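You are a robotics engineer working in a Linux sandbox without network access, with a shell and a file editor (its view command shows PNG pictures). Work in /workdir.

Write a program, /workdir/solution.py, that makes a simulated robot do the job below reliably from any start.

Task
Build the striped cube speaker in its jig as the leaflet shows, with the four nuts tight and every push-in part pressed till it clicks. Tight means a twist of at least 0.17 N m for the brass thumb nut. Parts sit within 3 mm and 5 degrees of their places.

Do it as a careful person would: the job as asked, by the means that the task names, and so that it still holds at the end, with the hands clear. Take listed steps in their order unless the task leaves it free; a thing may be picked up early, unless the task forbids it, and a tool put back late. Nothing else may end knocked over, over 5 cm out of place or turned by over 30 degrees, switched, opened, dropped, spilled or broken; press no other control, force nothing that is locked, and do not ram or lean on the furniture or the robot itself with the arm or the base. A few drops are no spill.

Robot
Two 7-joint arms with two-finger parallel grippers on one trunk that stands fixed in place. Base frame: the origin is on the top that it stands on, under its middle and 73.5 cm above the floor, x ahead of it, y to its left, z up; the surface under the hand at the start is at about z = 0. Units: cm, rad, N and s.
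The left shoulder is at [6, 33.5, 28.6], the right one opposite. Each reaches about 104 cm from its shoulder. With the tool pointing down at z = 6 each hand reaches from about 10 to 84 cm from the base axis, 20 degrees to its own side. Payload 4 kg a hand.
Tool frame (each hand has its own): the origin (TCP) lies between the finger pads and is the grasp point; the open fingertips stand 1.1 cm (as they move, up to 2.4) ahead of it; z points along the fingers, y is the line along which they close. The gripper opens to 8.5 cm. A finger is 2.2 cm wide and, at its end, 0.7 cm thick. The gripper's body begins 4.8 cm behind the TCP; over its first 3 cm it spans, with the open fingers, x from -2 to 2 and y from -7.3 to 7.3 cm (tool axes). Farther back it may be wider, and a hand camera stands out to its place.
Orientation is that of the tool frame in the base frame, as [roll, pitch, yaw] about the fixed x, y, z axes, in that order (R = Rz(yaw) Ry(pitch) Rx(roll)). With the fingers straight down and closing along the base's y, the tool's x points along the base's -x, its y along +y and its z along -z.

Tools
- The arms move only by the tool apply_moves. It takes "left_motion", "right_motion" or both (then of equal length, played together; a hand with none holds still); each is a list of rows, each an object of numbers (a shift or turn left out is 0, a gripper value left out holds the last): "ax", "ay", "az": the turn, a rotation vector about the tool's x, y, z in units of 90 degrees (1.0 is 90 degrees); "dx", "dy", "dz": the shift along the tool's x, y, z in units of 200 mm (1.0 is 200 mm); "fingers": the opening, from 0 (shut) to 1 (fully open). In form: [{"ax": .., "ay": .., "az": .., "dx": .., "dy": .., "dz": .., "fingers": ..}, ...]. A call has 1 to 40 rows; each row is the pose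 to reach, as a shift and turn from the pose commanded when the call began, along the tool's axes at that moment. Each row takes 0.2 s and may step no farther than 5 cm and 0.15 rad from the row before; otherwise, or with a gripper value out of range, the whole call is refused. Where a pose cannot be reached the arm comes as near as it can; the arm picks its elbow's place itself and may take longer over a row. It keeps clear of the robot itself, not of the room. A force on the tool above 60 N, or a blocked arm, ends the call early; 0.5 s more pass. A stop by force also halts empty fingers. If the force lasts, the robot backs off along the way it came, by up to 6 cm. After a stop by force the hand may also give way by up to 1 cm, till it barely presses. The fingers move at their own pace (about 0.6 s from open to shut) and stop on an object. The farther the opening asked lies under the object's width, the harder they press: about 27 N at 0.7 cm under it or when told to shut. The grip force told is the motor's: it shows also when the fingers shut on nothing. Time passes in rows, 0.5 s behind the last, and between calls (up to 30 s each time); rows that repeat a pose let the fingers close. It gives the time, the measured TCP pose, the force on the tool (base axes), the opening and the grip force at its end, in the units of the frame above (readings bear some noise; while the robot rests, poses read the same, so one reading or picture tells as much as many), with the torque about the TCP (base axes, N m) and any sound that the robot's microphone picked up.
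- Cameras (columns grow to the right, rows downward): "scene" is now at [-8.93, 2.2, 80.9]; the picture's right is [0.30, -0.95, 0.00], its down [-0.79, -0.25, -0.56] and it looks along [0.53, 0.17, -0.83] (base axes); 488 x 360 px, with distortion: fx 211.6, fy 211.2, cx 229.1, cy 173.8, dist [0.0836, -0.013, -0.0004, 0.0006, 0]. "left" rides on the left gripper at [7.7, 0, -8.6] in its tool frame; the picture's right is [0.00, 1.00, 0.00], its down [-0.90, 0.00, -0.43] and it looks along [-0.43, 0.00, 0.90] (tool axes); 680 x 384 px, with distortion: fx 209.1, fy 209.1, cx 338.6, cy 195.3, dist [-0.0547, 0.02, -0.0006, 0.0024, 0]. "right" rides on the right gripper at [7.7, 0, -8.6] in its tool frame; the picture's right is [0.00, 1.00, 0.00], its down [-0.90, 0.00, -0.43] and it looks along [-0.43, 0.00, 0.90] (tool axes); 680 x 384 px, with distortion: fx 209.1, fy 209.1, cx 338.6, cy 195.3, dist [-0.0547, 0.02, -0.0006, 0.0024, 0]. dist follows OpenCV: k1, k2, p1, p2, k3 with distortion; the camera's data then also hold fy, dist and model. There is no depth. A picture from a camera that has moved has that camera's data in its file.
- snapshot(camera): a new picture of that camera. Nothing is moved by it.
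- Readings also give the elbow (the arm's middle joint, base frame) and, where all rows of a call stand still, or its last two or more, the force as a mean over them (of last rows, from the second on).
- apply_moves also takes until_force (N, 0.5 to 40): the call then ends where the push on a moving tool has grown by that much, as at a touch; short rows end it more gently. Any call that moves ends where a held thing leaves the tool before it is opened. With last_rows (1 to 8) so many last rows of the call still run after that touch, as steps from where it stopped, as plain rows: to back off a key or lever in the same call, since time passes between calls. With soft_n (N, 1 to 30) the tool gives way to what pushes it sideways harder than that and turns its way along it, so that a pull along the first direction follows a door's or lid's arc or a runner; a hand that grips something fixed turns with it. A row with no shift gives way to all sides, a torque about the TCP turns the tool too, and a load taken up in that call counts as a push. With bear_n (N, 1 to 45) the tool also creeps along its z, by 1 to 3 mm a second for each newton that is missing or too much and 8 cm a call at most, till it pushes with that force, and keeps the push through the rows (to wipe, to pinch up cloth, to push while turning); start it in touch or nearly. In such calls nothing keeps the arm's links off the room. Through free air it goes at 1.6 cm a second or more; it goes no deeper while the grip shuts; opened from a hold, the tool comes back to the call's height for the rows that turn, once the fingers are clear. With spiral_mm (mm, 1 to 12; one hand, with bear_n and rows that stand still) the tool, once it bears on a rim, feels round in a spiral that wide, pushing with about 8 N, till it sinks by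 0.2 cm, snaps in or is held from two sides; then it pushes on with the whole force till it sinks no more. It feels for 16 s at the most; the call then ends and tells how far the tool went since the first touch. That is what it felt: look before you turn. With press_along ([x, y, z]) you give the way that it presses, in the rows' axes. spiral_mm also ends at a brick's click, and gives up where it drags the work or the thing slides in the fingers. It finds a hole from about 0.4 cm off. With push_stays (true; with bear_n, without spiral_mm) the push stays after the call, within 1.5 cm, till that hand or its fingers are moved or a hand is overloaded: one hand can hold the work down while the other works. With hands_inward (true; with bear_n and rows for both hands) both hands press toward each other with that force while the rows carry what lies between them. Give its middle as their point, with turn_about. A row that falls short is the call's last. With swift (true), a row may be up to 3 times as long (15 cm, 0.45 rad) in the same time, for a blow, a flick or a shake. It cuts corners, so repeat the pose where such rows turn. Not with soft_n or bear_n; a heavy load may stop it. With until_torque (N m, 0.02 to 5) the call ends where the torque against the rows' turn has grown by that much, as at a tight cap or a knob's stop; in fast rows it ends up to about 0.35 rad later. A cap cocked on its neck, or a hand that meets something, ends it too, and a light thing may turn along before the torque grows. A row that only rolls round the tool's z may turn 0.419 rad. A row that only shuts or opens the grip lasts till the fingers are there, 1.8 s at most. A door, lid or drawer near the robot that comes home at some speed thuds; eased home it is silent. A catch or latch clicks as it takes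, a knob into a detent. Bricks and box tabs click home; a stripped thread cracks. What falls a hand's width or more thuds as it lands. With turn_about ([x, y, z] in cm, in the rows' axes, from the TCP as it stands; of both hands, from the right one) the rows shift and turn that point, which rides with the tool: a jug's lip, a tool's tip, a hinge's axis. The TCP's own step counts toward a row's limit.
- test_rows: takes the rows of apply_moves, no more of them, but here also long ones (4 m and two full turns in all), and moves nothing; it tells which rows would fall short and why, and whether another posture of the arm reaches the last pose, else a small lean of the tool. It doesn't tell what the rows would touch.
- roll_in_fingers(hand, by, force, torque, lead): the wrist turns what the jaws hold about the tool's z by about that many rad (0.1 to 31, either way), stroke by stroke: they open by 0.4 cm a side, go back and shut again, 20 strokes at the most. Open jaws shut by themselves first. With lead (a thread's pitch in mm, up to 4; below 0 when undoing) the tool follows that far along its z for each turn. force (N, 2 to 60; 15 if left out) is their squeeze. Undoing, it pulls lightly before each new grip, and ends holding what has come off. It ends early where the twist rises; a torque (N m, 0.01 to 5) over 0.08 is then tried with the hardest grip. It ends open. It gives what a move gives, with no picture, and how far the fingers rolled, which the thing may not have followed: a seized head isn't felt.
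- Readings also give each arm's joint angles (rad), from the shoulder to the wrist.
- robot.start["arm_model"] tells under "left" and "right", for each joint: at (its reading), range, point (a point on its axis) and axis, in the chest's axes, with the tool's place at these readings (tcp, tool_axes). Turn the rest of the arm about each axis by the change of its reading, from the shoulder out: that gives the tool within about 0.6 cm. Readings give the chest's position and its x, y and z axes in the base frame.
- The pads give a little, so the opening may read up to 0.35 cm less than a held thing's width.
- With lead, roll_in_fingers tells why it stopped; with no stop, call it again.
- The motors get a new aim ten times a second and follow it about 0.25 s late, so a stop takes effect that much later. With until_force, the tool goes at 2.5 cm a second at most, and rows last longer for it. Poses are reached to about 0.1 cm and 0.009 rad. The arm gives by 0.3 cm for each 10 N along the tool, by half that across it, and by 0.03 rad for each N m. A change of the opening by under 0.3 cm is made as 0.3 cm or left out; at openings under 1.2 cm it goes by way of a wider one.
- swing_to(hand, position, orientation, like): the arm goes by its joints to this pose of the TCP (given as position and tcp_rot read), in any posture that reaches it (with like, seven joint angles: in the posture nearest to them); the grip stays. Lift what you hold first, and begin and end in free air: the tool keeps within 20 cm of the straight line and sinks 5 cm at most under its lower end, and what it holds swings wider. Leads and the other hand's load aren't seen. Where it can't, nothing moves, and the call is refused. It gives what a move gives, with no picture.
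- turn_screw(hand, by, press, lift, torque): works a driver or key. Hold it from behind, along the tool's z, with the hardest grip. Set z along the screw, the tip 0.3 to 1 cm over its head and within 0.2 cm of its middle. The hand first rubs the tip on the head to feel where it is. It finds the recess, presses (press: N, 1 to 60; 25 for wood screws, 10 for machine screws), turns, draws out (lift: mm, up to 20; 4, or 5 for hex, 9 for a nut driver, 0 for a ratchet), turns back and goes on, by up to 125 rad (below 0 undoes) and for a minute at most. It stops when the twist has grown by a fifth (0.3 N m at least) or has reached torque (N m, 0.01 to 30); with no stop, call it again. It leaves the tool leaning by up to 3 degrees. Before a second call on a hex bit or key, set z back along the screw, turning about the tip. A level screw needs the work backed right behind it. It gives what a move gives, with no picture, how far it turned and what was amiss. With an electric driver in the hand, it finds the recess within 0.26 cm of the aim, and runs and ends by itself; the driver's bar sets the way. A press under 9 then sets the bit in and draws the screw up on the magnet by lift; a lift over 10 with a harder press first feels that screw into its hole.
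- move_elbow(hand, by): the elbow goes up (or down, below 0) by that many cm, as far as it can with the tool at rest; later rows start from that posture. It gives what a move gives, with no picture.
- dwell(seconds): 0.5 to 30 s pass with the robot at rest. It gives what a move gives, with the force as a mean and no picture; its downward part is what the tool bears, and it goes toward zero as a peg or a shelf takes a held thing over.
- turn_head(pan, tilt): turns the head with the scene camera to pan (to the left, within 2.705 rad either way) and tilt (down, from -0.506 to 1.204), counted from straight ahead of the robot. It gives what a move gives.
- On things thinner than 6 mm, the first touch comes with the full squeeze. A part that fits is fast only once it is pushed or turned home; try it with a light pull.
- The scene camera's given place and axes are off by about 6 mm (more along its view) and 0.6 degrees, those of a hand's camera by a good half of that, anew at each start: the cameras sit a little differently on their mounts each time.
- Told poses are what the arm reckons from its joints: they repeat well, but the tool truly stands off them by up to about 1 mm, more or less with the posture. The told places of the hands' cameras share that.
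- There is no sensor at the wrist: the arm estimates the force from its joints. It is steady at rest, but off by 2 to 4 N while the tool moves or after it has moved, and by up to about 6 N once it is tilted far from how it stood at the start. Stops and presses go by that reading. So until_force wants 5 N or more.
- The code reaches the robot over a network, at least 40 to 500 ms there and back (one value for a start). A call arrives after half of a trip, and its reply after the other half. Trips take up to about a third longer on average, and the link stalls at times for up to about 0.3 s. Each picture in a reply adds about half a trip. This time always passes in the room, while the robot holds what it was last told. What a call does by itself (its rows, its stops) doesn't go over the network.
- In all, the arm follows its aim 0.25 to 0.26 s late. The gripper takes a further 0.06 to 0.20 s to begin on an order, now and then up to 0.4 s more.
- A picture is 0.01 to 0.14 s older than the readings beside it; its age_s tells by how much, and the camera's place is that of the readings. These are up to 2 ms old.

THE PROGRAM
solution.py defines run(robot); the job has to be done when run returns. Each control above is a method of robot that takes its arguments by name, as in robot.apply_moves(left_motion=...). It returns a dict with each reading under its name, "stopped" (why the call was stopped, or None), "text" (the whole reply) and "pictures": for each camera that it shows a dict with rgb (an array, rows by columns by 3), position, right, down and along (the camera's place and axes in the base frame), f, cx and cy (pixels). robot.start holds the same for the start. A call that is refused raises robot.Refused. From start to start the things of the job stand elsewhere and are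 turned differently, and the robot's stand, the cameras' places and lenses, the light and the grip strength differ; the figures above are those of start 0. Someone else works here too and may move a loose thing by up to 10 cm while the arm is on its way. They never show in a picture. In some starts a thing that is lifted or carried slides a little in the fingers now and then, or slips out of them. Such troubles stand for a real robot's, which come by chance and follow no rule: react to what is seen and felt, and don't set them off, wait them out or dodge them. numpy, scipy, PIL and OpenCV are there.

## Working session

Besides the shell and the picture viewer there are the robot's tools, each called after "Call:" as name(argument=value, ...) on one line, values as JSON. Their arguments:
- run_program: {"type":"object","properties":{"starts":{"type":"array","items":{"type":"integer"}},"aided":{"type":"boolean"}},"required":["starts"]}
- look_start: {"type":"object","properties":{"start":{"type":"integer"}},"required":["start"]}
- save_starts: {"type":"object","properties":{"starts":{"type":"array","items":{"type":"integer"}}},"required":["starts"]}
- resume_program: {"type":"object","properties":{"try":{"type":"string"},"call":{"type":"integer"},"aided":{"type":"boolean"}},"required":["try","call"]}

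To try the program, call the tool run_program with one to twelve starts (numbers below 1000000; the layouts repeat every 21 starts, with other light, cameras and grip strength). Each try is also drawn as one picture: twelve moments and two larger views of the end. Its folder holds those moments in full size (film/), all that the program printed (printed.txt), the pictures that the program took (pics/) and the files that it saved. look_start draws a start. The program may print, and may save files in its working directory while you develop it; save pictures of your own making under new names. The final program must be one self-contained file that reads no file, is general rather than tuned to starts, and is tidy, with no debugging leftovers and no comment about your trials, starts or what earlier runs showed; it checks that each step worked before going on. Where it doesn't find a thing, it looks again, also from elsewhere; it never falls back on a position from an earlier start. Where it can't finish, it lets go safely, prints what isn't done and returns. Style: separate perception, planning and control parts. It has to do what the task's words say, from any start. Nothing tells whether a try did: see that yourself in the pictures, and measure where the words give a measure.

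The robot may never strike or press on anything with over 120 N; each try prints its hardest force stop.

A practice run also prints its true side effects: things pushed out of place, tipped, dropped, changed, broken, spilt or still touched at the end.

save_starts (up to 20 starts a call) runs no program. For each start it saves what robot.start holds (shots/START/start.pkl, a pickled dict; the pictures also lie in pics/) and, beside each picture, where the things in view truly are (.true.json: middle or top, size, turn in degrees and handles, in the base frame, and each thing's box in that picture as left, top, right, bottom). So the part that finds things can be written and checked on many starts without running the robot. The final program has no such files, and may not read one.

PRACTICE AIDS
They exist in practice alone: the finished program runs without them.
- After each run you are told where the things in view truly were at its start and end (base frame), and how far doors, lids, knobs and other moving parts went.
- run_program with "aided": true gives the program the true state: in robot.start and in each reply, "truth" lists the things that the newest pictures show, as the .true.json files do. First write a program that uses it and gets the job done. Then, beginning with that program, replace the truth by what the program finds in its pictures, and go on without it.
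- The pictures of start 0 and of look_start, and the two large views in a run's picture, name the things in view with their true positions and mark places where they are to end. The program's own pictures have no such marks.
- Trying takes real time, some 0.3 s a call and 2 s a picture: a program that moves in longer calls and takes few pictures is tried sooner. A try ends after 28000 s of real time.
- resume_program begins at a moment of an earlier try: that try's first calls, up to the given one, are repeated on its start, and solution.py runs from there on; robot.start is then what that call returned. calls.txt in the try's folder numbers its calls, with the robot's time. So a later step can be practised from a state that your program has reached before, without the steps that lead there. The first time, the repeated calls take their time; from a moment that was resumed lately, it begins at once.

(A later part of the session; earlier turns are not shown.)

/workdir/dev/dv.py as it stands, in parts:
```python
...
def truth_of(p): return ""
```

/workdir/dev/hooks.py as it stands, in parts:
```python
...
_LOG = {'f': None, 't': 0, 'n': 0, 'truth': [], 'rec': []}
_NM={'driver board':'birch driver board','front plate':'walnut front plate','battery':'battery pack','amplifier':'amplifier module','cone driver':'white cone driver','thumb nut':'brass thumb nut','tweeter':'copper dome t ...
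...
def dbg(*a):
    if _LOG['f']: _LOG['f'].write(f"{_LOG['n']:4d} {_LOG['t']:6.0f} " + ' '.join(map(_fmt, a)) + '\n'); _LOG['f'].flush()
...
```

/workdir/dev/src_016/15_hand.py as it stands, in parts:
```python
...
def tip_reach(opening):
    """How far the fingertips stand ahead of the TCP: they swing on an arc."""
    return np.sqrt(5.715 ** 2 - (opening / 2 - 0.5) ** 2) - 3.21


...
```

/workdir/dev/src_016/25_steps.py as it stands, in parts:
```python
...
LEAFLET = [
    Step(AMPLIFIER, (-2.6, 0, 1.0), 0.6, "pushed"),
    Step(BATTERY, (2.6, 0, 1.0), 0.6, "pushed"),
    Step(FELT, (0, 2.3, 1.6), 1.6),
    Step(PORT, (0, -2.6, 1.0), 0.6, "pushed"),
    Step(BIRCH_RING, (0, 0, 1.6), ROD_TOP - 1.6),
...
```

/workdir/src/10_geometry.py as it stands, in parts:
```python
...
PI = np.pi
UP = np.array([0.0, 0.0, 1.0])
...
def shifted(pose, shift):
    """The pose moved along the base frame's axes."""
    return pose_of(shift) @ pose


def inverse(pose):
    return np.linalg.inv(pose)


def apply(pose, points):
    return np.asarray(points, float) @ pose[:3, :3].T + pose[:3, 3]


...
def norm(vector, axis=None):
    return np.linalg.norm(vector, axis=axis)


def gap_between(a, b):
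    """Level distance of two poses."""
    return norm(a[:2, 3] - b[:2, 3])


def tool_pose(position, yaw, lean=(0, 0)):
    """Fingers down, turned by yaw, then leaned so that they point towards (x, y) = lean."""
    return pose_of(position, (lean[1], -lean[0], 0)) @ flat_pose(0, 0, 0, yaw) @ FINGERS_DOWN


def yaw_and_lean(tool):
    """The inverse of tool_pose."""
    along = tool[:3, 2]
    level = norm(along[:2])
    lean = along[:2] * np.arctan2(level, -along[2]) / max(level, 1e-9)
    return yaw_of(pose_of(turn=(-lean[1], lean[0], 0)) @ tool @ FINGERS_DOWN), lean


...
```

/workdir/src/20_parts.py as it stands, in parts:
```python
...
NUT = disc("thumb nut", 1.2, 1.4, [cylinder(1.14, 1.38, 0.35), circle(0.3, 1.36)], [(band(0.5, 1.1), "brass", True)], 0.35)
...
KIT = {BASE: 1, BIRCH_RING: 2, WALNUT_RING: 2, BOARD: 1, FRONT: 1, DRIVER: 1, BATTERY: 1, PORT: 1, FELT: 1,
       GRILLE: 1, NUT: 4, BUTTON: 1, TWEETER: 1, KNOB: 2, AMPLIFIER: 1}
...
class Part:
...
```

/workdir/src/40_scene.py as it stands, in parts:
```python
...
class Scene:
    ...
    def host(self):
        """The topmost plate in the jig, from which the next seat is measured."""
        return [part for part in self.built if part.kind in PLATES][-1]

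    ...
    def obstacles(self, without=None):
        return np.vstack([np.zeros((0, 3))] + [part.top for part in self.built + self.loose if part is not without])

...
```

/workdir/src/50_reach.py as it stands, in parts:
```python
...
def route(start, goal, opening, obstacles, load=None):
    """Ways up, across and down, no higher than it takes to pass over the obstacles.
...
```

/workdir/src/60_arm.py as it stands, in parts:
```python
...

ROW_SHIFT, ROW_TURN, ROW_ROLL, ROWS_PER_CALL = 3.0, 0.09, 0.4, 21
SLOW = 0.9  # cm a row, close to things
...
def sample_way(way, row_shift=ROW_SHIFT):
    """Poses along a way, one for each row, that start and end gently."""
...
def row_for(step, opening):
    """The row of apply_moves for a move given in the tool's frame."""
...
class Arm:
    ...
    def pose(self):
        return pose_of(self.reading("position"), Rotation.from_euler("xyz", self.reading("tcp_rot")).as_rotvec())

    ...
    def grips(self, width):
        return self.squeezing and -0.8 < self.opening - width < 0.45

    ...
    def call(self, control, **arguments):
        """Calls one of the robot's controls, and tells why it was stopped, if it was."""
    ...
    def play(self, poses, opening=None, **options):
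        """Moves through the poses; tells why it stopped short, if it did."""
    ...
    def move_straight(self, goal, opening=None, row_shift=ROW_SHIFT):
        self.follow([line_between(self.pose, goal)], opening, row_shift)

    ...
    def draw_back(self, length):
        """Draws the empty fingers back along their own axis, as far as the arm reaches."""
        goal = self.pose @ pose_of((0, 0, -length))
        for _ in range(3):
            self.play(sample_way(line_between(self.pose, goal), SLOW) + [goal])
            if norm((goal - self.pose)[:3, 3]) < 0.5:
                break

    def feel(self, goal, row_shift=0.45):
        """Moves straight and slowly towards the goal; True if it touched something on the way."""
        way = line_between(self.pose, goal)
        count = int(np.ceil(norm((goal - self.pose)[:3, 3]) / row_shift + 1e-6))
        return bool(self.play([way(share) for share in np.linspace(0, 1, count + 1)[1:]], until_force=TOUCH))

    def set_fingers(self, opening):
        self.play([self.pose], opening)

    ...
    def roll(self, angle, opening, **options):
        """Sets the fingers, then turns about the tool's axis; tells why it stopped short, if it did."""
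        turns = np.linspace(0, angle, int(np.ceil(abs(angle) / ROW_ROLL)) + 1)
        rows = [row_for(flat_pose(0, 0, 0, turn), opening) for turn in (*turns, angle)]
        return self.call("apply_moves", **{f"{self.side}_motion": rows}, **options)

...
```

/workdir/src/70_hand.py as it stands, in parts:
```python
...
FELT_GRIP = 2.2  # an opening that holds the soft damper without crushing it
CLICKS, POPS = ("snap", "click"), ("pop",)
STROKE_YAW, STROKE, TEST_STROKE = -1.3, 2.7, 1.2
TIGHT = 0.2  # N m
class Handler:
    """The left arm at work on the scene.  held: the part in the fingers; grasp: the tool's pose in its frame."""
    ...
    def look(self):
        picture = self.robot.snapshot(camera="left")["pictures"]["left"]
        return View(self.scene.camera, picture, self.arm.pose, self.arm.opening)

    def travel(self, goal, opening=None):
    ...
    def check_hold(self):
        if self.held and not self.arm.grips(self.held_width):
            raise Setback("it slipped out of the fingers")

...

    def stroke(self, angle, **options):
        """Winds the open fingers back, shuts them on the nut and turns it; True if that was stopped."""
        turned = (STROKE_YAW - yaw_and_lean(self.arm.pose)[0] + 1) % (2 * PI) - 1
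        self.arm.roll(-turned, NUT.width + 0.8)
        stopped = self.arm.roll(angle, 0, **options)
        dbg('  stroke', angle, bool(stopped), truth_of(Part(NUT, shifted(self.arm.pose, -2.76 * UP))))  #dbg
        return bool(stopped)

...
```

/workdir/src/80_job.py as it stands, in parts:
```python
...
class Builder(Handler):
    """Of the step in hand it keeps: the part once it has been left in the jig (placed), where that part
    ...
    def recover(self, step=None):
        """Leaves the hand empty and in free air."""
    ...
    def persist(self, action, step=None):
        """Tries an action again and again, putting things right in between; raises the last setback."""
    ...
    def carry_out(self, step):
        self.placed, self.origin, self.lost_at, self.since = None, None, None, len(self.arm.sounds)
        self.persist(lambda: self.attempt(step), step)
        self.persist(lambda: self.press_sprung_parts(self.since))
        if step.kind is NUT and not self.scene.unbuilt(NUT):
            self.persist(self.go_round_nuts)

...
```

```bash
cd /workdir && cat src/80_job* dev/hooks.py build.sh dev/G.sh
```

```text
# ======================================================================================
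# The job: the leaflet's steps, one after another.
# ======================================================================================

ATTEMPTS = 8
PARKED = tool_pose((35, -35, 42), PI / 2), (0, -0.05, 0, 1.55, 0, 1.65, -1.5)
NUDGES = [(0, 0, 0)] + [(0.14 * np.cos(angle), 0.14 * np.sin(angle), 0) for angle in np.array([0, 3, 1, 4, 2, 5]) * PI / 3]
FREE_STROKES = 13  # a started nut runs about this far before it bears on the plate


class Builder(Handler):
    """Of the step in hand it keeps: the part once it has been left in the jig (placed), where that part
    was taken from (origin) or lost (lost_at), and how many sounds had been heard before (since)."""

    def __init__(self, robot):
        super().__init__(robot, Scene())
        self.other_arm = Arm(robot, "right")
        self.placed = self.origin = self.lost_at = None
        self.since = 0

    def prepare(self):
        """Clears the right arm away and surveys the bench."""
        self.other_arm.rise(PARKED[0][2, 3] - self.other_arm.pose[2, 3], ROW_SHIFT)
        self.other_arm.swing(*PARKED)
        first = survey_viewpoints(0)[0]
        self.arm.swing(first, posture(first))
        views = self.survey()
        if not self.scene.calibrate(views):
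            views += self.survey()
            if not self.scene.calibrate(views):
                raise Setback("the jig wasn't found")
        self.scene.discover(views)
        if any(map(self.scene.missing, KIT)):
            dbg('second survey', [k.name for k in KIT if self.scene.missing(k)])  #dbg
            self.scene.discover(self.survey())
        dbg('survey', [k.name for k in KIT if self.scene.missing(k)], (self.scene.camera.in_tool - CAMERA_IN_TOOL)[:3, 3], [(p.kind.name, p.pose[:2, 3].round(1).tolist()) for p in self.scene.built + self.scene.loose])  #dbg

    def find(self, kind):
        """A loose part of this kind that lies well within reach; first it looks for any that is missing."""
        scene = self.scene
        if any(map(scene.missing, KIT)) and self.lost_at is not None:
            views = self.look_from(viewpoints_round(self.lost_at))
            scene.discover(views, KIT, self.lost_at, 20)
            if scene.missing(kind):
                views += self.survey()
                scene.discover(views)
                scene.discover_on_plates(views, kind, self.lost_at)
            dbg('searched', kind.name, scene.missing(kind), [p.pose[:3, 3].round(1).tolist() for p in scene.lying(kind)])  #dbg
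        elif not scene.lying(kind):
            scene.discover(self.survey())
        if not scene.lying(kind):
            raise Setback("it wasn't found")
        return min(scene.lying(kind), key=lambda part: max(0, abs(gap_between(part.pose, pose_of(SHOULDER)) - 48) - 18))

    def pick(self, part, grasp):
        self.origin = self.lost_at = part.pose
        self.take(part, grasp)

    def fetch(self, step):
        """Takes a part for this step in a grip that suits its seat; gives the pose in which to let go of it."""
        scene = self.scene
        for _ in range(4):
            part, seat = self.find(step.kind), scene.seat(step)
            transfer = plan_transfer(part, seat, scene.obstacles(part))
            if transfer:
                dbg('transfer', part.kind.name, part.pose[:2, 3], 'merit', transfer.merit, 'drop', transfer.goal[2, 3] - seat[2, 3], 'turn', yaw_of(transfer.goal), 'at', transfer.grasp[:3, 3])  #dbg
                self.pick(part, transfer.grasp)
                return transfer.goal
            part, staging = plan_clearing(scene, part, seat)
            if not staging:
                break
            dbg('staging', part.kind.name, part.pose[:2, 3], '->', staging.goal[:3, 3], staging.merit)  #dbg
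            self.pick(part, staging.grasp)
            self.put_down(staging.goal)
        scene.forget(*scene.lying(step.kind))
        raise Setback("no way to grip it was found")

    def insert(self, step, goal):
        """Brings the held part into its seat and leaves it there."""
        seat = self.scene.seat(step)
        if step.fixing == "screwed":
            goal = goal @ flat_pose(0, 0, 0, STROKE_YAW - yaw_and_lean(goal @ self.grasp)[0])
        hover = shifted(goal, (seat[2, 3] + step.entry + 0.4 - goal[2, 3]) * UP)
        self.travel(shifted(hover, 0.4 * UP) @ self.grasp)
        self.line_up(hover)
        gap = self.lower_to(goal, beyond=0.0 if step.kind.hole else 0.3)
        dbg('  lowered', step.kind.name, gap, self.arm.sounds[-1:])  #dbg
        if step.kind.hole:
            self.thread_on_rods(goal, hover, gap)
        elif step.fixing == "screwed":
            self.start_nut(goal, gap > step.entry - 0.08)
        else:
            self.push_in(step, goal, gap > step.entry - 0.12)

    def thread_on_rods(self, goal, hover, gap):
        for nudge in NUDGES:
            if gap < 0.4:
                self.placed = self.let_go()
                return
            self.arm.move_straight(shifted(hover, nudge) @ self.grasp, row_shift=SLOW)
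            self.line_up(shifted(hover, nudge))
            gap = self.lower_to(goal)
            dbg('  nudged', nudge, gap)  #dbg
        raise Setback("it caught on the rods")

    def start_nut(self, goal, on_rim):
        if on_rim:
            self.arm.bear_down(8, spiral_mm=2.5)
            dbg('  spiral', self.height_over(goal), self.arm.reply['stopped'])  #dbg
        start = self.held_pose
        self.arm.bear_down(6, [start @ flat_pose(0, 0, 0, -turn) @ self.grasp for turn in np.linspace(0, STROKE, 21)])
        dbg('  started', self.height_over(goal), self.arm.reply['stopped'], truth_of(Part(NUT, self.held_pose)))  #dbg
        self.placed = Part(NUT, flat_pose(*self.release(0.8).pose[:2, 3], goal[2, 3]))

    def push_in(self, step, goal, on_rim):
        force = 20 if step.fixing == "pushed" else 8
        if on_rim and not self.clicked:
            self.arm.bear_down(force, spiral_mm=3)
            dbg('  spiral', self.height_over(goal), self.arm.reply['stopped'], self.arm.sounds[-1:])  #dbg
            if self.height_over(goal) > max(step.entry - 0.1, 0.45) and not self.clicked:
                raise Setback("it didn't find its way into its seat")
        elif step.fixing == "pushed" and not self.clicked:
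            self.arm.bear_down(force)
            dbg('  bear', self.height_over(goal), self.arm.sounds[-1:])  #dbg
        self.placed = Part(self.let_go().kind, goal)

    @property
    def clicked(self):
        return self.arm.heard(CLICKS, self.since)

    def make_fast(self, step):
        """True if the placed part has clicked home or has been felt to be tight."""
        if step.fixing == "screwed":
            return self.tighten(self.placed, FREE_STROKES)
        return step.fixing == "pushed" and (self.clicked or self.press_on(self.placed))

    def inspect(self, step, aside):
        """Looks at the jig; gives the placed part as it is seen there, or None."""
        scene, kind, seat = self.scene, step.kind, self.scene.seat(step)
        views = self.look_from(viewpoints_round(scene.host.pose, aside))
        level = flat_pose(*(self.placed.pose if kind.hole else seat)[:2, 3], seat[2, 3], yaw_of(self.placed.pose))
        seen = refit(Part(kind, level), views, FREE if kind.radius > 2.7 else UPRIGHT)
        dbg('inspect', kind.name, (seen.pose - seat)[:3, 3], tilt_of(seen.pose), 'agree', agreement(kind.edges, seen.pose, views), colour_share(seen, views), truth_of(seen))  #dbg
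        if kind.hole:
            self.placed = refit(Part(kind, level), views, LYING)
            quarters = round((yaw_of(level) - yaw_of(seat)) / (PI / 2))
            for part in (self.placed, seen):
                part.pose = part.pose @ flat_pose(0, 0, 0, -quarters * PI / 2)
        else:
            scene.host.pose = refit(scene.host, views, LYING, (2, 1.5)).pose
        return seen if is_shown(seen, views, 0.4) and colour_share(seen, views) > 0.25 else None

    def attempt(self, step):
        """Takes the step as far as it is still to be done, and checks it."""
        if self.placed and not self.inspect(step, 0):
            self.placed, self.lost_at = None, self.scene.seat(step)
        if not self.placed:
            self.insert(step, self.fetch(step))
        fast = self.make_fast(step)
        for aside in (0, 3):
            seen = self.inspect(step, aside)
            seated = seen is not None and is_seated(seen, self.scene.seat(step))
            if fast or seated and step.fixing == "laid":
                return self.scene.add_built(self.placed)
            if seen and not aside and step.fixing == "laid":
                self.press_on(seen, [10])
        if not seen:
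            raise Setback("it isn't seen in its place")
        if not seated and step.fixing != "screwed":
            self.placed = None
            self.scene.loose.insert(0, seen)
            raise Setback("it doesn't sit right")
        raise Setback("it didn't click" if step.fixing == "pushed" else "it didn't get tight")

    def recover(self, step=None):
        """Leaves the hand empty and in free air."""
        if self.held and self.arm.grips(self.held_width):
            self.arm.rise(1.5)
            return self.put_down(self.origin)
        if self.held:
            kind, self.lost_at = self.held.kind, self.release(PICK_SLACK).pose
            if step and kind is step.kind and gap_between(self.lost_at, self.scene.seat(step)) < 0.5:
                self.placed = Part(kind, flat_pose(*self.lost_at[:2, 3], self.scene.seat(step)[2, 3], yaw_of(self.lost_at)))
        elif self.arm.squeezing:
            self.arm.set_fingers(self.arm.opening + PICK_SLACK)
        self.arm.draw_back(2.5)

    def persist(self, action, step=None):
        """Tries an action again and again, putting things right in between; raises the last setback."""
        for attempt in range(ATTEMPTS):
            try:
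                if attempt:
                    self.recover(step)
                return action()
            except Setback as setback:
                dbg('SETBACK', step and step.kind.name, setback)  #dbg
                if attempt == ATTEMPTS - 1:
                    raise

    def press_sprung_parts(self, since):
        """If a pushed part was heard to spring out, presses on them in turn till one clicks home."""
        pushed = [step.kind for step in LEAFLET if step.fixing == "pushed"]
        if self.arm.heard(POPS, since):
            any(self.press_on(part, (15, 25, 32)) for part in self.scene.built[::-1] if part.kind in pushed)

    def go_round_nuts(self):
        """Each nut that is tightened eases the others, so all are tried once more."""
        for nut in self.scene.built:
            if nut.kind is NUT and not self.tighten(nut, 0):
                raise Setback("a nut didn't get tight")

    def carry_out(self, step):
        self.placed, self.origin, self.lost_at, self.since = None, None, None, len(self.arm.sounds)
        self.persist(lambda: self.attempt(step), step)
        self.persist(lambda: self.press_sprung_parts(self.since))
        if step.kind is NUT and not self.scene.unbuilt(NUT):
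            self.persist(self.go_round_nuts)

    def stand_clear(self):
        if self.held or self.arm.squeezing:
            self.recover()
        self.travel(viewpoint(40, 26, 30, -PI / 2))


def run(robot):
    builder, done = Builder(robot), 0
    try:
        builder.persist(builder.prepare)
        for step in LEAFLET:
            builder.carry_out(step)
            done += 1
    except Setback as setback:
        print(f"Stopped at the {LEAFLET[done].kind.name}: {setback}.")
        print("Not done:", ", ".join(step.kind.name for step in LEAFLET[done:]))
    try:
        builder.persist(builder.stand_clear)
    except Setback as setback:
        print(f"The hand couldn't be drawn clear: {setback}.")
# ---- development hooks (stripped from the final program) ----
import pickle as _pk, traceback as _tb
_LOG = {'f': None, 't': 0, 'n': 0, 'truth': [], 'rec': []}
_NM={'driver board':'birch driver board','front plate':'walnut front plate','battery':'battery pack','amplifier':'amplifier module','cone driver':'white cone driver','thumb nut':'brass thumb nut','tweeter':'copper dome tweeter','knob':'aluminium knob','button':'power button','grille':'round grille'}
def _fmt(a):
    if isinstance(a, np.ndarray): return str(np.round(a, 2).tolist())
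    if isinstance(a, float): return f'{a:.3f}'
    return str(a)
def dbg(*a):
    if _LOG['f']: _LOG['f'].write(f"{_LOG['n']:4d} {_LOG['t']:6.0f} " + ' '.join(map(_fmt, a)) + '\n'); _LOG['f'].flush()
def truth_of(part):
    c = apply(part.pose, [0, 0, {'front plate': 1.0, 'tweeter': .9}.get(part.kind.name, part.kind.height / 2)])
    T = [t for t in _LOG['truth'] if t['name'] == _NM.get(part.kind.name, part.kind.name)]
    if not T: return ''
    t = min(T, key=lambda t: norm(c - t['centre']))
    return f"TRUTH-est {np.round(t['centre'] - c, 2).tolist()} yaw {t['yaw']} tilt {t['tilt']}"
class _Spy:
    def __init__(s, r): s.r = r; s.start = r.start; s.Refused = r.Refused
    def __getattr__(s, n):
        def f(**k):
            try: r = getattr(s.r, n)(**k)
            except s.r.Refused as e:
                _LOG['rec'].append((n, k, str(e))); dbg('   # REFUSED', n, e); raise
            _LOG['n'] += 1; _LOG['t'] = r.get('time', _LOG['t'])
            if r.get('truth'):
                _LOG['truth'] = r['truth']
                for t in r['truth']:
                    K = _LOG.setdefault('known', {}).setdefault(t['name'], [])
                    d = min((np.array(t['centre']) - c for c in K), key=norm, default=None)
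                    if d is None or norm(d) > .12:
                        K.append(np.array(t['centre']))
                        if d is not None and _LOG['n'] > 27 and t['centre'][2] < 3 and norm(np.array(t['centre'][:2]) - _LOG.get('p', [0, 0])[:2]) > (7 if 'ring' in t['name'] or 'board' in t['name'] or 'plate' in t['name'] else 1) or t['tilt'] > 10: dbg('MOVED', t['name'], t['centre'], d, 'tilt', t['tilt'])
            if 'left_position' in r: _LOG['p'] = r['left_position']
            q = dict(r); q['pictures'] = {c: {a: b for a, b in p.items() if a != 'rgb'} for c, p in (r.get('pictures') or {}).items()}
            _LOG['rec'].append((n, k, q))
            if n != 'snapshot' and 'left_position' in r:
                o = {a: (len(b) if a.endswith('motion') else b) for a, b in k.items() if a not in ('press_along', 'like', 'hand', 'position', 'orientation')}
                dbg('   #', n[:5], *[f'{a[:7]}={b}' for a, b in o.items()], r['left_position'], 'w', r['left_opening'], 'F', r['left_contact_force'], 'T', r['left_torque'][2], 'q', np.array(r['left_joint angles']), r.get('heard') or '', (r['stopped'] or '')[:130])
            return r
        return f
_run = run
def run(robot):
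    global print
    _LOG.update(f=open('log.txt', 'w'), rec=[('start', {}, {k: v for k, v in robot.start.items() if k != 'pictures'})], n=0)
    import builtins
    print = lambda *a: (dbg('PRINT', *a), builtins.print(*[str(x)[:150] for x in a]))
    try: _run(_Spy(robot))
    except Exception: dbg(_tb.format_exc()); builtins.print(_tb.format_exc()[-500:])
    finally: _pk.dump(_LOG['rec'], open('rec.pkl', 'wb'))
#!/bin/bash
# build.sh [final|extra.py]
cd /workdir
python - "$@" <<'PY'
import glob,sys
s='\n\n'.join(open(f).read() for f in sorted(glob.glob('src/*.py')))
if sys.argv[1:]==['final']: s=''.join(l for l in s.splitlines(True) if not l.rstrip().endswith('#dbg'))
else: s+=''.join('\n\n'+open(f).read() for f in sys.argv[1:])+'\n\n'+open('dev/hooks.py').read()
compile(s,'solution.py','exec');open('solution.py','w').write(s);print(len(s.splitlines()),'lines')
PY
#!/bin/bash
# G.sh run pattern [from to]
grep -E '^ *[0-9]+ +[0-9]+ ' /workdir/runs/$1/log.txt | awk -v a=${3:-0} -v b=${4:-99999} '$1>=a && $1<=b' | grep -E -- "$2" | sed 's/, /,/g; s/TRUTH-est/T/; s/stopped in row//; s/(left hand)//; s/the force on the tool changed.*/FORCE/; s/left_mo=//; s/  */ /g; s/; the commanded pose.*//' | { if [ -z "$Q" ]; then sed 's/ q \[[^]]*\]//'; else cat; fi; } | cut -c1-${W:-170}
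```

```bash
cd /workdir && cat dev/s1.py dev/rp.py && ls runs && for r in 015 016 017; do python dev/s1.py $r; done 2>&1 | cut -c1-220
```

```text
"""slides: truth of the held part in the tool frame over time; slips: state after"""
import rp,glob,sys,numpy as np,os
from scipy.spatial.transform import Rotation as R
np.set_printoptions(precision=2,suppress=True)
for d in sorted(sum([glob.glob(f'/workdir/runs/{a}*') for a in sys.argv[1:]],[])):
    run=os.path.basename(d)
    if not os.path.exists(d+'/rec.pkl'): continue
    s,rec=rp.record(run);ref=None;lifts=0;out=[]
    for i,(n,name,k,r) in enumerate(rec):
        if isinstance(r,str) or 'left_position' not in r or not r.get('truth'): continue
        p=np.array(r['left_position']);M=R.from_euler('xyz',r['left_tcp_rot']).as_matrix()
        if 'left the tool' in (r['stopped'] or '') and ref is not None:
            later=[x[3] for x in rec[i+1:i+8] if isinstance(x[3],dict) and x[3].get('truth')][-1]
            t=min((t for t in later['truth'] if t['name']==ref[0]),key=lambda t:np.linalg.norm(np.array(t['centre'])-p),default=None)
            out.append(f"SLIP {n} {ref[0]} rise {p[2]-ref[3][2]:.1f} away {np.linalg.norm(p[:2]-ref[3][:2]):.1f} dt {r['time']-ref[4]:.1f} -> {t and (np.array(t['centre'])-ref[5],t['tilt'])}");ref=None;continue
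        if r['left_grasp_force']<3 or r['left_opening']<.5: ref=None;continue
        if ref is None:
            if p[2]>7.5: continue
            t=min(r['truth'],key=lambda t:np.linalg.norm(np.array(t['centre'])-p-M[:,2]*2)-(4.5 if any(a in t['name'] for a in('ring','board','plate')) else 0))
            loc=M.T@(np.array(t['centre'])-p)
            if np.linalg.norm(loc)<(7 if any(a in t['name'] for a in('ring','board','plate')) else 3.2): ref=[t['name'],loc,t['tilt'],p,r['time'],np.array(t['centre'])];lifts+=1
        elif not any(a in k for a in('bear_n','until_force','until_torque')):
            c=[t for t in r['truth'] if t['name']==ref[0]]
            if not c: continue
            t=min(c,key=lambda t:np.linalg.norm(M.T@(np.array(t['centre'])-p)-ref[1]));loc=M.T@(np.array(t['centre'])-p)
            if .25<np.linalg.norm(loc-ref[1])<3: out.append(f"slide {n} {ref[0]} {loc-ref[1]} tilt {t['tilt']} rise {p[2]-ref[3][2]:.1f} dt {r['time']-ref[4]:.1f}");ref[1]=loc
    print(run,lifts,*out,sep='\n   ' if out else ' ')
"""replay(run, upto): runs the try's own solution.py against its recorded replies; returns module globals + builder"""
import pickle,glob,cv2,numpy as np,sys,os,gc
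class Stop(BaseException): pass
def record(run):
    rec=pickle.load(open(f'/workdir/runs/{run}/rec.pkl','rb'));n=0;out=[]
    for name,k,r in rec[1:]:
        if not isinstance(r,str): n+=1
        out.append((n,name,k,r))
    F=sorted(glob.glob(f'/workdir/runs/{run}/pics/*_left.png'),key=lambda a:int(os.path.basename(a).split('_')[0]))[1:]
    for f,o in zip(F,[o for o in out if o[1]=='snapshot']): o[3]['file']=f
    return rec[0][2],out
def picture(run,n,r):
    p=dict(r['pictures']['left']);p['rgb']=cv2.imread(r['file'])[...,::-1].copy();return p
class Fake:
    class Refused(Exception): pass
    def __init__(s,run,upto): s.run=run;s.start,s.rec=record(run);s.i=0;s.upto=upto
    def __getattr__(s,name):
        def f(**k):
            if s.i>=len(s.rec) or s.rec[s.i][0]>s.upto: raise Stop()
            n,nm,kk,r=s.rec[s.i];s.i+=1
            if nm!=name: print('DIVERGED at',n,nm,name);raise Stop()
            if isinstance(r,str): raise s.Refused(r)
            r=dict(r)
            if name=='snapshot': r['pictures']={'left':picture(s.run,n,r)}
            s.G['_LOG']['n']=n
            if r.get('truth'): s.G['_LOG']['truth']=r['truth']
            return r
        return f
def replay(run,upto=10**9,src=None,quiet=True):
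    G={'__name__':'sol'};import types;m=types.ModuleType('sol');sys.modules['sol']=m;G=m.__dict__
    exec(compile(open(src or f'/workdir/runs/{run}/solution.py').read(),'sol','exec'),G)
    if quiet: G['print']=lambda *a:None
    else: G['_LOG']['f']=sys.stdout
    fk=Fake(run,upto);fk.G=G;keep=[];B=G['Builder'];init=B.__init__
    def spy(s,*a): keep.append(s);init(s,*a)
    B.__init__=spy
    try: G['_run'](fk)
    except Stop: pass
    except Exception as e: print('EXC',repr(e))
    return m,keep[0]
002_start1
003_start0
004_start0
005_start0
006_start0
007_start0
008_start0
009_start0
010_start0
011_start0
012_start0
012_start1
012_start2
012_start3
012_start4
012_start5
012_start6
012_start7
012_start8
012_start9
013_start10
013_start11
013_start12
013_start13
013_start14
013_start15
013_start16
013_start17
013_start18
013_start19
014_start0
014_start1
014_start3
015_start0
015_start1
015_start3
016_start10
016_start12
016_start13
016_start17
016_start5
016_start7
017_start23
017_start25
017_start27
017_start28
017_start29
017_start38
015_start0
   15
   slide 310 brass thumb nut [-0.01 -0.05  0.36] tilt 1 rise 14.2 dt 5.1
015_start1
   22
   SLIP 80 felt damper rise 0.5 away 0.0 dt 0.7 -> (array([-0.1,  0. ,  0. ]), 0)
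015_start3 25
016_start10 22
016_start12
   21
   SLIP 292 brass thumb nut rise 12.9 away 0.1 dt 3.0 -> (array([-2.1,  2.5,  0. ]), 0)
016_start13 20
016_start17
   18
   slide 289 brass thumb nut [-0.17 -0.17 -0.08] tilt 1 rise 13.6 dt 6.2
016_start5
   21
   SLIP 76 felt damper rise 1.7 away 0.1 dt 1.3 -> (array([0., 0., 0.]), 0)
016_start7 0
017_start23
   13
   slide 104 felt damper [-0.02  0.03  0.25] tilt 0 rise 3.8 dt 8.2
   slide 138 birch ring [-0.01 -0.07  0.8 ] tilt 1 rise 13.7 dt 5.2
   slide 158 walnut ring [-0.08  0.08  0.65] tilt 1 rise 13.6 dt 6.5
   SLIP 223 walnut ring rise 15.3 away 7.0 dt 4.5 -> (array([-3.9, -2.8,  0. ]), 0)
   SLIP 237 walnut ring rise 14.5 away 22.6 dt 5.5 -> (array([-20.1,  -6.6,  12.8]), 0)
017_start25 20
017_start27
   22
   slide 149 walnut ring [-0.04 -0.01  0.69] tilt 2 rise 13.3 dt 6.9
   SLIP 488 brass thumb nut rise 3.1 away 9.3 dt 3.3 -> (array([ 6.7, -3.4,  0. ]), 0)
017_start28 19
017_start29
   20
   slide 81 felt damper [ 0.19 -0.    1.25] tilt 0 rise 1.3 dt 3.6
017_start38
   21
   slide 115 birch ring [-0.14 -0.02  0.4 ] tilt 0 rise 2.8 dt 6.3
   SLIP 126 birch ring rise 1.4 away 0.1 dt 1.5 -> (array([0., 0., 0.]), 0)
   SLIP 168 birch ring rise 12.2 away 0.1 dt 2.9 -> (array([-2.4,  0.1, -0.1]), 0)
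```

```bash
cd /workdir && cp -r src dev/src_017 && python - <<'E'
import re
p='src/70_hand.py';s=open(p).read()
old=s[s.index('    def stroke('):]
new='''    def centre_on(self, nut):
        if gap_between(self.arm.pose, nut.pose) > 0.15:
            self.arm.move_straight(shifted(self.arm.pose, (*(nut.pose - self.arm.pose)[:2, 3], 0)), row_shift=SLOW)

    def stroke(self, nut, angle, **options):
        """Winds the open fingers back, shuts them on the nut and turns it; True if that was stopped."""
        if self.arm.squeezing and gap_between(self.arm.pose, nut.pose) > 0.15:
            self.arm.set_fingers(NUT_OPENING)
        self.centre_on(nut)
        turned = (STROKE_YAW - yaw_and_lean(self.arm.pose)[0] + 1) % (2 * PI) - 1
        self.arm.roll(-turned, NUT_OPENING)
        self.centre_on(nut)
        stopped = self.arm.roll(angle, 0, **options)
        dbg('  stroke', angle, bool(stopped), truth_of(Part(NUT, shifted(self.arm.pose, -2.76 * UP))))  #dbg
        return bool(stopped)

    def tighten(self, nut, free_strokes):
        """Turns a started nut down till twice in a row it resists with the full twist; True if it did."""
        place = nut.pose[:3, 3] + (0.3 + tip_reach(NUT.width)) * UP
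        if gap_between(self.arm.pose, nut.pose) > 0.5 or self.arm.pose[2, 3] > place[2] + 2:
            self.travel(tool_pose(place + 1.5 * UP, STROKE_YAW), NUT_OPENING)
        self.arm.feel(tool_pose(place, yaw_and_lean(self.arm.pose)[0]))
        resisted = 0
        for count in range(free_strokes + 12):
            if count >= free_strokes:
                resisted = resisted + 1 if self.stroke(nut, TEST_STROKE, until_torque=TIGHT) else 0
            if resisted < 2:
                self.stroke(nut, STROKE)
            if resisted == 2 or not self.arm.grips(NUT.width):
                break
        tight = resisted == 2 and self.arm.grips(NUT.width)
        self.arm.set_fingers(NUT_OPENING)
        self.arm.draw_back(1.6)
        return tight
'''
s=s.replace(old,new).replace('CLICKS, POPS =','NUT_OPENING = NUT.width + 0.8\nCLICKS, POPS =')
open(p,'w').write(s)
p='src/60_arm.py';s=open(p).read()
s=s.replace('3.0, 0.09, 0.4, 21','3.0, 0.09, 0.2, 21');open(p,'w').write(s)
E
cat dev/s2.py; W=200 dev/G.sh 017_start28 'stroke|started|spiral' | head -40; W=220 Q=1 dev/G.sh 017_start28 '#' 285 300
```

```text
import re,sys,glob,os
for d in sorted(sum([glob.glob(f'/workdir/runs/{a}*') for a in sys.argv[1:]],[])):
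    o=[];yaw=None;n0=0
    for l in open(d+'/log.txt'):
        m=re.search(r'^ *(\d+) .*(started|stroke) (\S+) (\S+)(?:.*est \[.*, (\S+)\] yaw (\S+))?',l)
        if not m: continue
        n=int(m[1]);y=float(m[6]) if m[6] else None
        if m[2]=='started': o.append(f'\n  h{m[3]}')
        elif n-n0>2 and o[-1][0]!='\n': o.append('\n  again');yaw=None
        if m[2]=='stroke':
            dy=(yaw-y+30)%360-30 if None not in(y,yaw) else -99
            o.append(('.' if dy>140 or dy==-99 else f'({dy:.0f})') if m[3]=='2.700' else f"t{'!' if m[4]=='True' else ''}"+(f'{dy:.0f}' if dy!=-99 else ''))
        yaw=y;n0=n
    print(os.path.basename(d),' '.join(o).replace('. .','..').replace('. .','..').replace('\n  again','|'))
 110 224 # apply 6 bear_n=20 spiral_=3 [56.98,9.39,6.42] w 1.920 F [-0.3,0.7,-0.3] T 0.000 snap 6 : it sank and bears again,or is held from two sides
 110 224 spiral -0.059 6 : it sank and bears again,or is held from two sides
 285 534 started 0.478 None T [0.1,0.02,0.02] yaw 93.0 tilt 0
 289 542 stroke 2.700 False T [-0.04,-0.01,2.26] yaw -63.0 tilt 0
 291 549 stroke 2.700 False T [0.07,-0.06,2.15] yaw 144.0 tilt 0
 293 555 stroke 2.700 False T [-0.05,-0.0,2.16] yaw -7.0 tilt 0
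 295 562 stroke 2.700 False T [0.08,0.03,2.04] yaw -157.0 tilt 0
 297 568 stroke 2.700 False T [-0.02,0.04,2.07] yaw 54.0 tilt 0
 299 574 stroke 2.700 False T [0.1,0.01,2.05] yaw -98.0 tilt 0
 301 581 stroke 2.700 False T [-0.03,0.05,1.96] yaw 114.0 tilt 0
 303 588 stroke 2.700 False T [-0.03,-0.04,1.95] yaw -35.0 tilt 0
 305 594 stroke 2.700 False T [-0.02,-0.03,1.84] yaw 175.0 tilt 0
 307 601 stroke 2.700 False T [-0.02,-0.05,1.87] yaw 24.0 tilt 0
 309 607 stroke 2.700 False T [0.07,0.03,1.84] yaw -125.0 tilt 0
 311 613 stroke 2.700 False T [0.07,0.03,1.76] yaw 84.0 tilt 0
 313 620 stroke 2.700 False T [-0.04,0.0,1.78] yaw -66.0 tilt 0
 315 624 stroke 1.200 True T [-0.03,0.02,1.78] yaw -92.0 tilt 0
 317 630 stroke 2.700 False T [0.04,-0.07,1.71] yaw 116.0 tilt 0
 319 634 stroke 1.200 True T [-0.05,0.01,1.7] yaw 143.0 tilt 0
 339 674 started 0.451 None T [0.06,0.01,0.05] yaw 103.0 tilt 0
 343 683 stroke 2.700 False T [-0.09,0.07,2.27] yaw -52.0 tilt 0
 345 690 stroke 2.700 False T [0.03,0.01,2.17] yaw 151.0 tilt 0
 347 696 stroke 2.700 False T [0.01,-0.02,2.17] yaw -3.0 tilt 0
 349 703 stroke 2.700 False T [0.02,-0.05,2.05] yaw -155.0 tilt 0
 351 710 stroke 2.700 False T [0.05,0.1,2.06] yaw 54.0 tilt 0
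 353 716 stroke 2.700 False T [0.01,-0.0,2.07] yaw -96.0 tilt 0
 355 723 stroke 2.700 False T [-0.11,0.12,1.96] yaw 114.0 tilt 0
 357 729 stroke 2.700 False T [0.01,0.11,1.95] yaw -36.0 tilt 0
 359 736 stroke 2.700 False T [-0.01,0.12,1.87] yaw 174.0 tilt 0
 361 742 stroke 2.700 False T [0.01,0.11,1.85] yaw 24.0 tilt 0
 363 748 stroke 2.700 False T [0.02,0.01,1.87] yaw -126.0 tilt 0
 365 755 stroke 2.700 False T [0.02,0.1,1.79] yaw 84.0 tilt 0
 367 762 stroke 2.700 False T [-0.11,0.15,1.77] yaw -67.0 tilt 0
 369 767 stroke 1.200 True T [0.06,0.05,1.8] yaw -107.0 tilt 0
 371 772 stroke 2.700 False T [0.01,0.1,1.71] yaw 100.0 tilt 0
 373 776 stroke 1.200 True T [-0.04,0.1,1.74] yaw 58.0 tilt 0
 395 819 started 0.485 None T [0.0,0.02,0.02] yaw 93.0 tilt 0
 399 828 stroke 2.700 False T [-0.01,-0.01,2.17] yaw -63.0 tilt 0
 401 834 stroke 2.700 False T [0.09,-0.05,2.05] yaw 145.0 tilt 0
 403 841 stroke 2.700 False T [0.06,-0.02,2.05] yaw -7.0 tilt 0
 285 534 # apply 21 bear_n=6 [52.33,16.57,15.25] w 2.360 F [-1.6,0.2,5.7] T 0.080 q [0.26,0.58,-0.12,1.58,0.08,0.97,0.45] 
 286 535 # apply 1 [52.32,16.57,15.24] w 3.280 F [0.4,-0.9,-0.9] T 0.020 q [0.26,0.58,-0.12,1.58,0.08,0.97,0.46] 
 287 536 # apply 2 until_f=6.0 [52.29,16.59,14.38] w 3.280 F [0.1,-0.4,-1.6] T 0.020 q [0.26,0.6,-0.12,1.6,0.08,0.95,0.46] 
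 288 539 # apply 9 [52.28,16.54,14.4] w 3.280 F [0.2,-0.9,-1.7] T -0.060 q [1.02,0.9,1.26,1.62,-0.88,1.3,-1.45] 
 289 542 # apply 9 [52.34,16.61,14.4] w 2.320 F [0.1,-2.5,-2.0] T -0.050 q [-0.13,0.74,-0.81,1.57,0.59,1.08,0.03] 
 290 546 # apply 9 [52.29,16.5,14.45] w 3.200 F [-0.1,-0.5,-2.6] T -0.050 q [1.02,0.9,1.26,1.62,-0.88,1.3,-1.45] 
 291 549 # apply 9 [52.33,16.66,14.41] w 2.320 F [-0.4,2.2,-2.2] T -0.050 q [-0.13,0.74,-0.81,1.58,0.59,1.08,0.03] 
 292 552 # apply 9 [52.34,16.49,14.41] w 3.200 F [-0.2,-0.5,-1.5] T 0.030 q [1.02,0.9,1.25,1.62,-0.88,1.29,-1.45] 
 293 555 # apply 9 [52.35,16.6,14.4] w 2.320 F [2.4,-0.3,-1.2] T -0.030 q [-0.13,0.74,-0.81,1.57,0.6,1.08,0.02] 
 294 559 # apply 9 [52.34,16.5,14.42] w 3.200 F [0.5,-0.7,-0.8] T -0.120 q [1.01,0.9,1.25,1.62,-0.88,1.3,-1.44] 
 295 562 # apply 9 [52.32,16.67,14.42] w 2.320 F [0.2,1.8,-2.1] T -0.020 q [-0.13,0.74,-0.81,1.57,0.59,1.08,0.03] 
 296 565 # apply 9 [52.28,16.49,14.39] w 3.200 F [0.4,0.1,-1.9] T -0.020 q [1.02,0.89,1.25,1.63,-0.88,1.29,-1.44] 
 297 568 # apply 9 [52.32,16.65,14.39] w 2.320 F [0.4,1.2,-2.7] T -0.010 q [-0.13,0.75,-0.82,1.57,0.6,1.09,0.02] 
 298 571 # apply 9 [52.35,16.48,14.43] w 3.200 F [0.3,0.3,-1.3] T -0.020 q [1.01,0.89,1.25,1.62,-0.88,1.29,-1.44] 
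 299 574 # apply 9 [52.3,16.69,14.41] w 2.320 F [-2.7,-0.7,-1.9] T -0.110 q [-0.14,0.75,-0.82,1.57,0.6,1.09,0.03] 
 300 578 # apply 9 [52.34,16.5,14.38] w 3.200 F [-0.6,-0.9,-2.6] T -0.050 q [1.01,0.89,1.25,1.62,-0.88,1.29,-1.45] 
```

```bash
cd /workdir && sed -i 's/3.0, 0.09, 0.2, 21/3.0, 0.09, 0.15, 21/' src/60_arm.py && cat > dev/e_drop.py <<'E'
# dev: lets go of parts at a random moment of their way to the jig
ATTEMPTS = DROP_ATTEMPTS
_drop = {'armed': False, 'rng': None, 'left': 0}
_travel, _insert, _tighten = Handler.travel, Builder.insert, Handler.tighten
def _state(self, kind, near):
    T = [t for t in _LOG['truth'] if t['name'] == _NM.get(kind.name, kind.name)]
    T.sort(key=lambda t: norm(np.array(t['centre'][:2]) - near[:2, 3]))
    return [(t['centre'], 'tilt', t['tilt']) for t in T[:2]]
def travel(self, goal, opening=None):
    if not (_drop['armed'] and self.held): return _travel(self, goal, opening)
    _drop['armed'] = False
    outline = self.held.kind.outline[::3]
    load = apply(inverse(self.grasp), np.vstack([outline, outline + self.held.kind.height * UP]))
    poses = [p for way in route(self.arm.pose, goal, self.arm.opening, self.scene.obstacles(), load) for p in sample_way(way)] + [goal] * 4
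    lo = next((i for i, p in enumerate(poses) if (p @ inverse(self.grasp))[2, 3] > DROP_MIN_Z), 0)
    k = int(_drop['rng'].integers(lo, len(poses) - 3))
    first = max(0, k - 8)
    self.arm.play(poses[:first])
    start = poses[first - 1] if first else self.arm.pose
    rows = [row_for(inverse(start) @ p, self.held_width + 1.2 if first + i >= k - 1 else None) for i, p in enumerate(poses[first:k + 3])]
    self.arm.call('apply_moves', left_motion=rows)
    self.arm.set_fingers(0)
    at = poses[k] @ inverse(self.grasp)
    v = (poses[k + 1] - poses[k])[:3, 3] * 5
    for _ in range(2): self.look()
    dbg('DROP', self.held.kind.name, 'row', k, len(poses), 'at', at[:3, 3], 'v', v, 'jig', self.scene.host.pose[:3, 3], _state(self, self.held.kind, at))
    _drop['last'] = self.held.kind, at
    self.check_hold()
Handler.travel = travel
def insert(self, step, goal):
    if _drop['left'] > 0: _drop['left'] -= 1; _drop['armed'] = True
    return _insert(self, step, goal)
Builder.insert = insert
_look_from = Handler.look_from
def look_from(self, viewpoints):
    views = _look_from(self, viewpoints)
    if _drop.get('last'):
        kind, at = _drop.pop('last'); dbg('LANDED', kind.name, at[:3, 3], _state(self, kind, at))
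    return views
Handler.look_from = look_from
def run(robot):
    rng = _drop['rng'] = np.random.default_rng(int(abs(np.sum(robot.start['pictures']['scene']['rgb'][::7, ::7].astype(int)))))
    builder = Builder(robot); builder.persist(builder.prepare); failed = []
    for i, step in enumerate(LEAFLET):
        _drop['left'] = int(rng.random() < DROP_CHANCE(i, step))
        try: builder.carry_out(step)
        except Setback as s:
            dbg('FAILED', step.kind.name, s); failed.append(step.kind.name)
            if step.kind.hole: break
            try:
                if builder.held or builder.arm.squeezing: builder.recover()
            except Setback: break
            KIT[step.kind] -= 1
        if i >= DROP_LAST: break
    print('failed', failed)
    builder.persist(builder.stand_clear)
E
cat > dev/e_cfg.py <<'E'
DROP_ATTEMPTS, DROP_MIN_Z, DROP_LAST = 3, 3.0, 99
DROP_CHANCE = lambda i, step: 0.0 if step.kind.hole else 1.0
E
./build.sh dev/e_cfg.py dev/e_drop.py
```

```text
1770 lines
```

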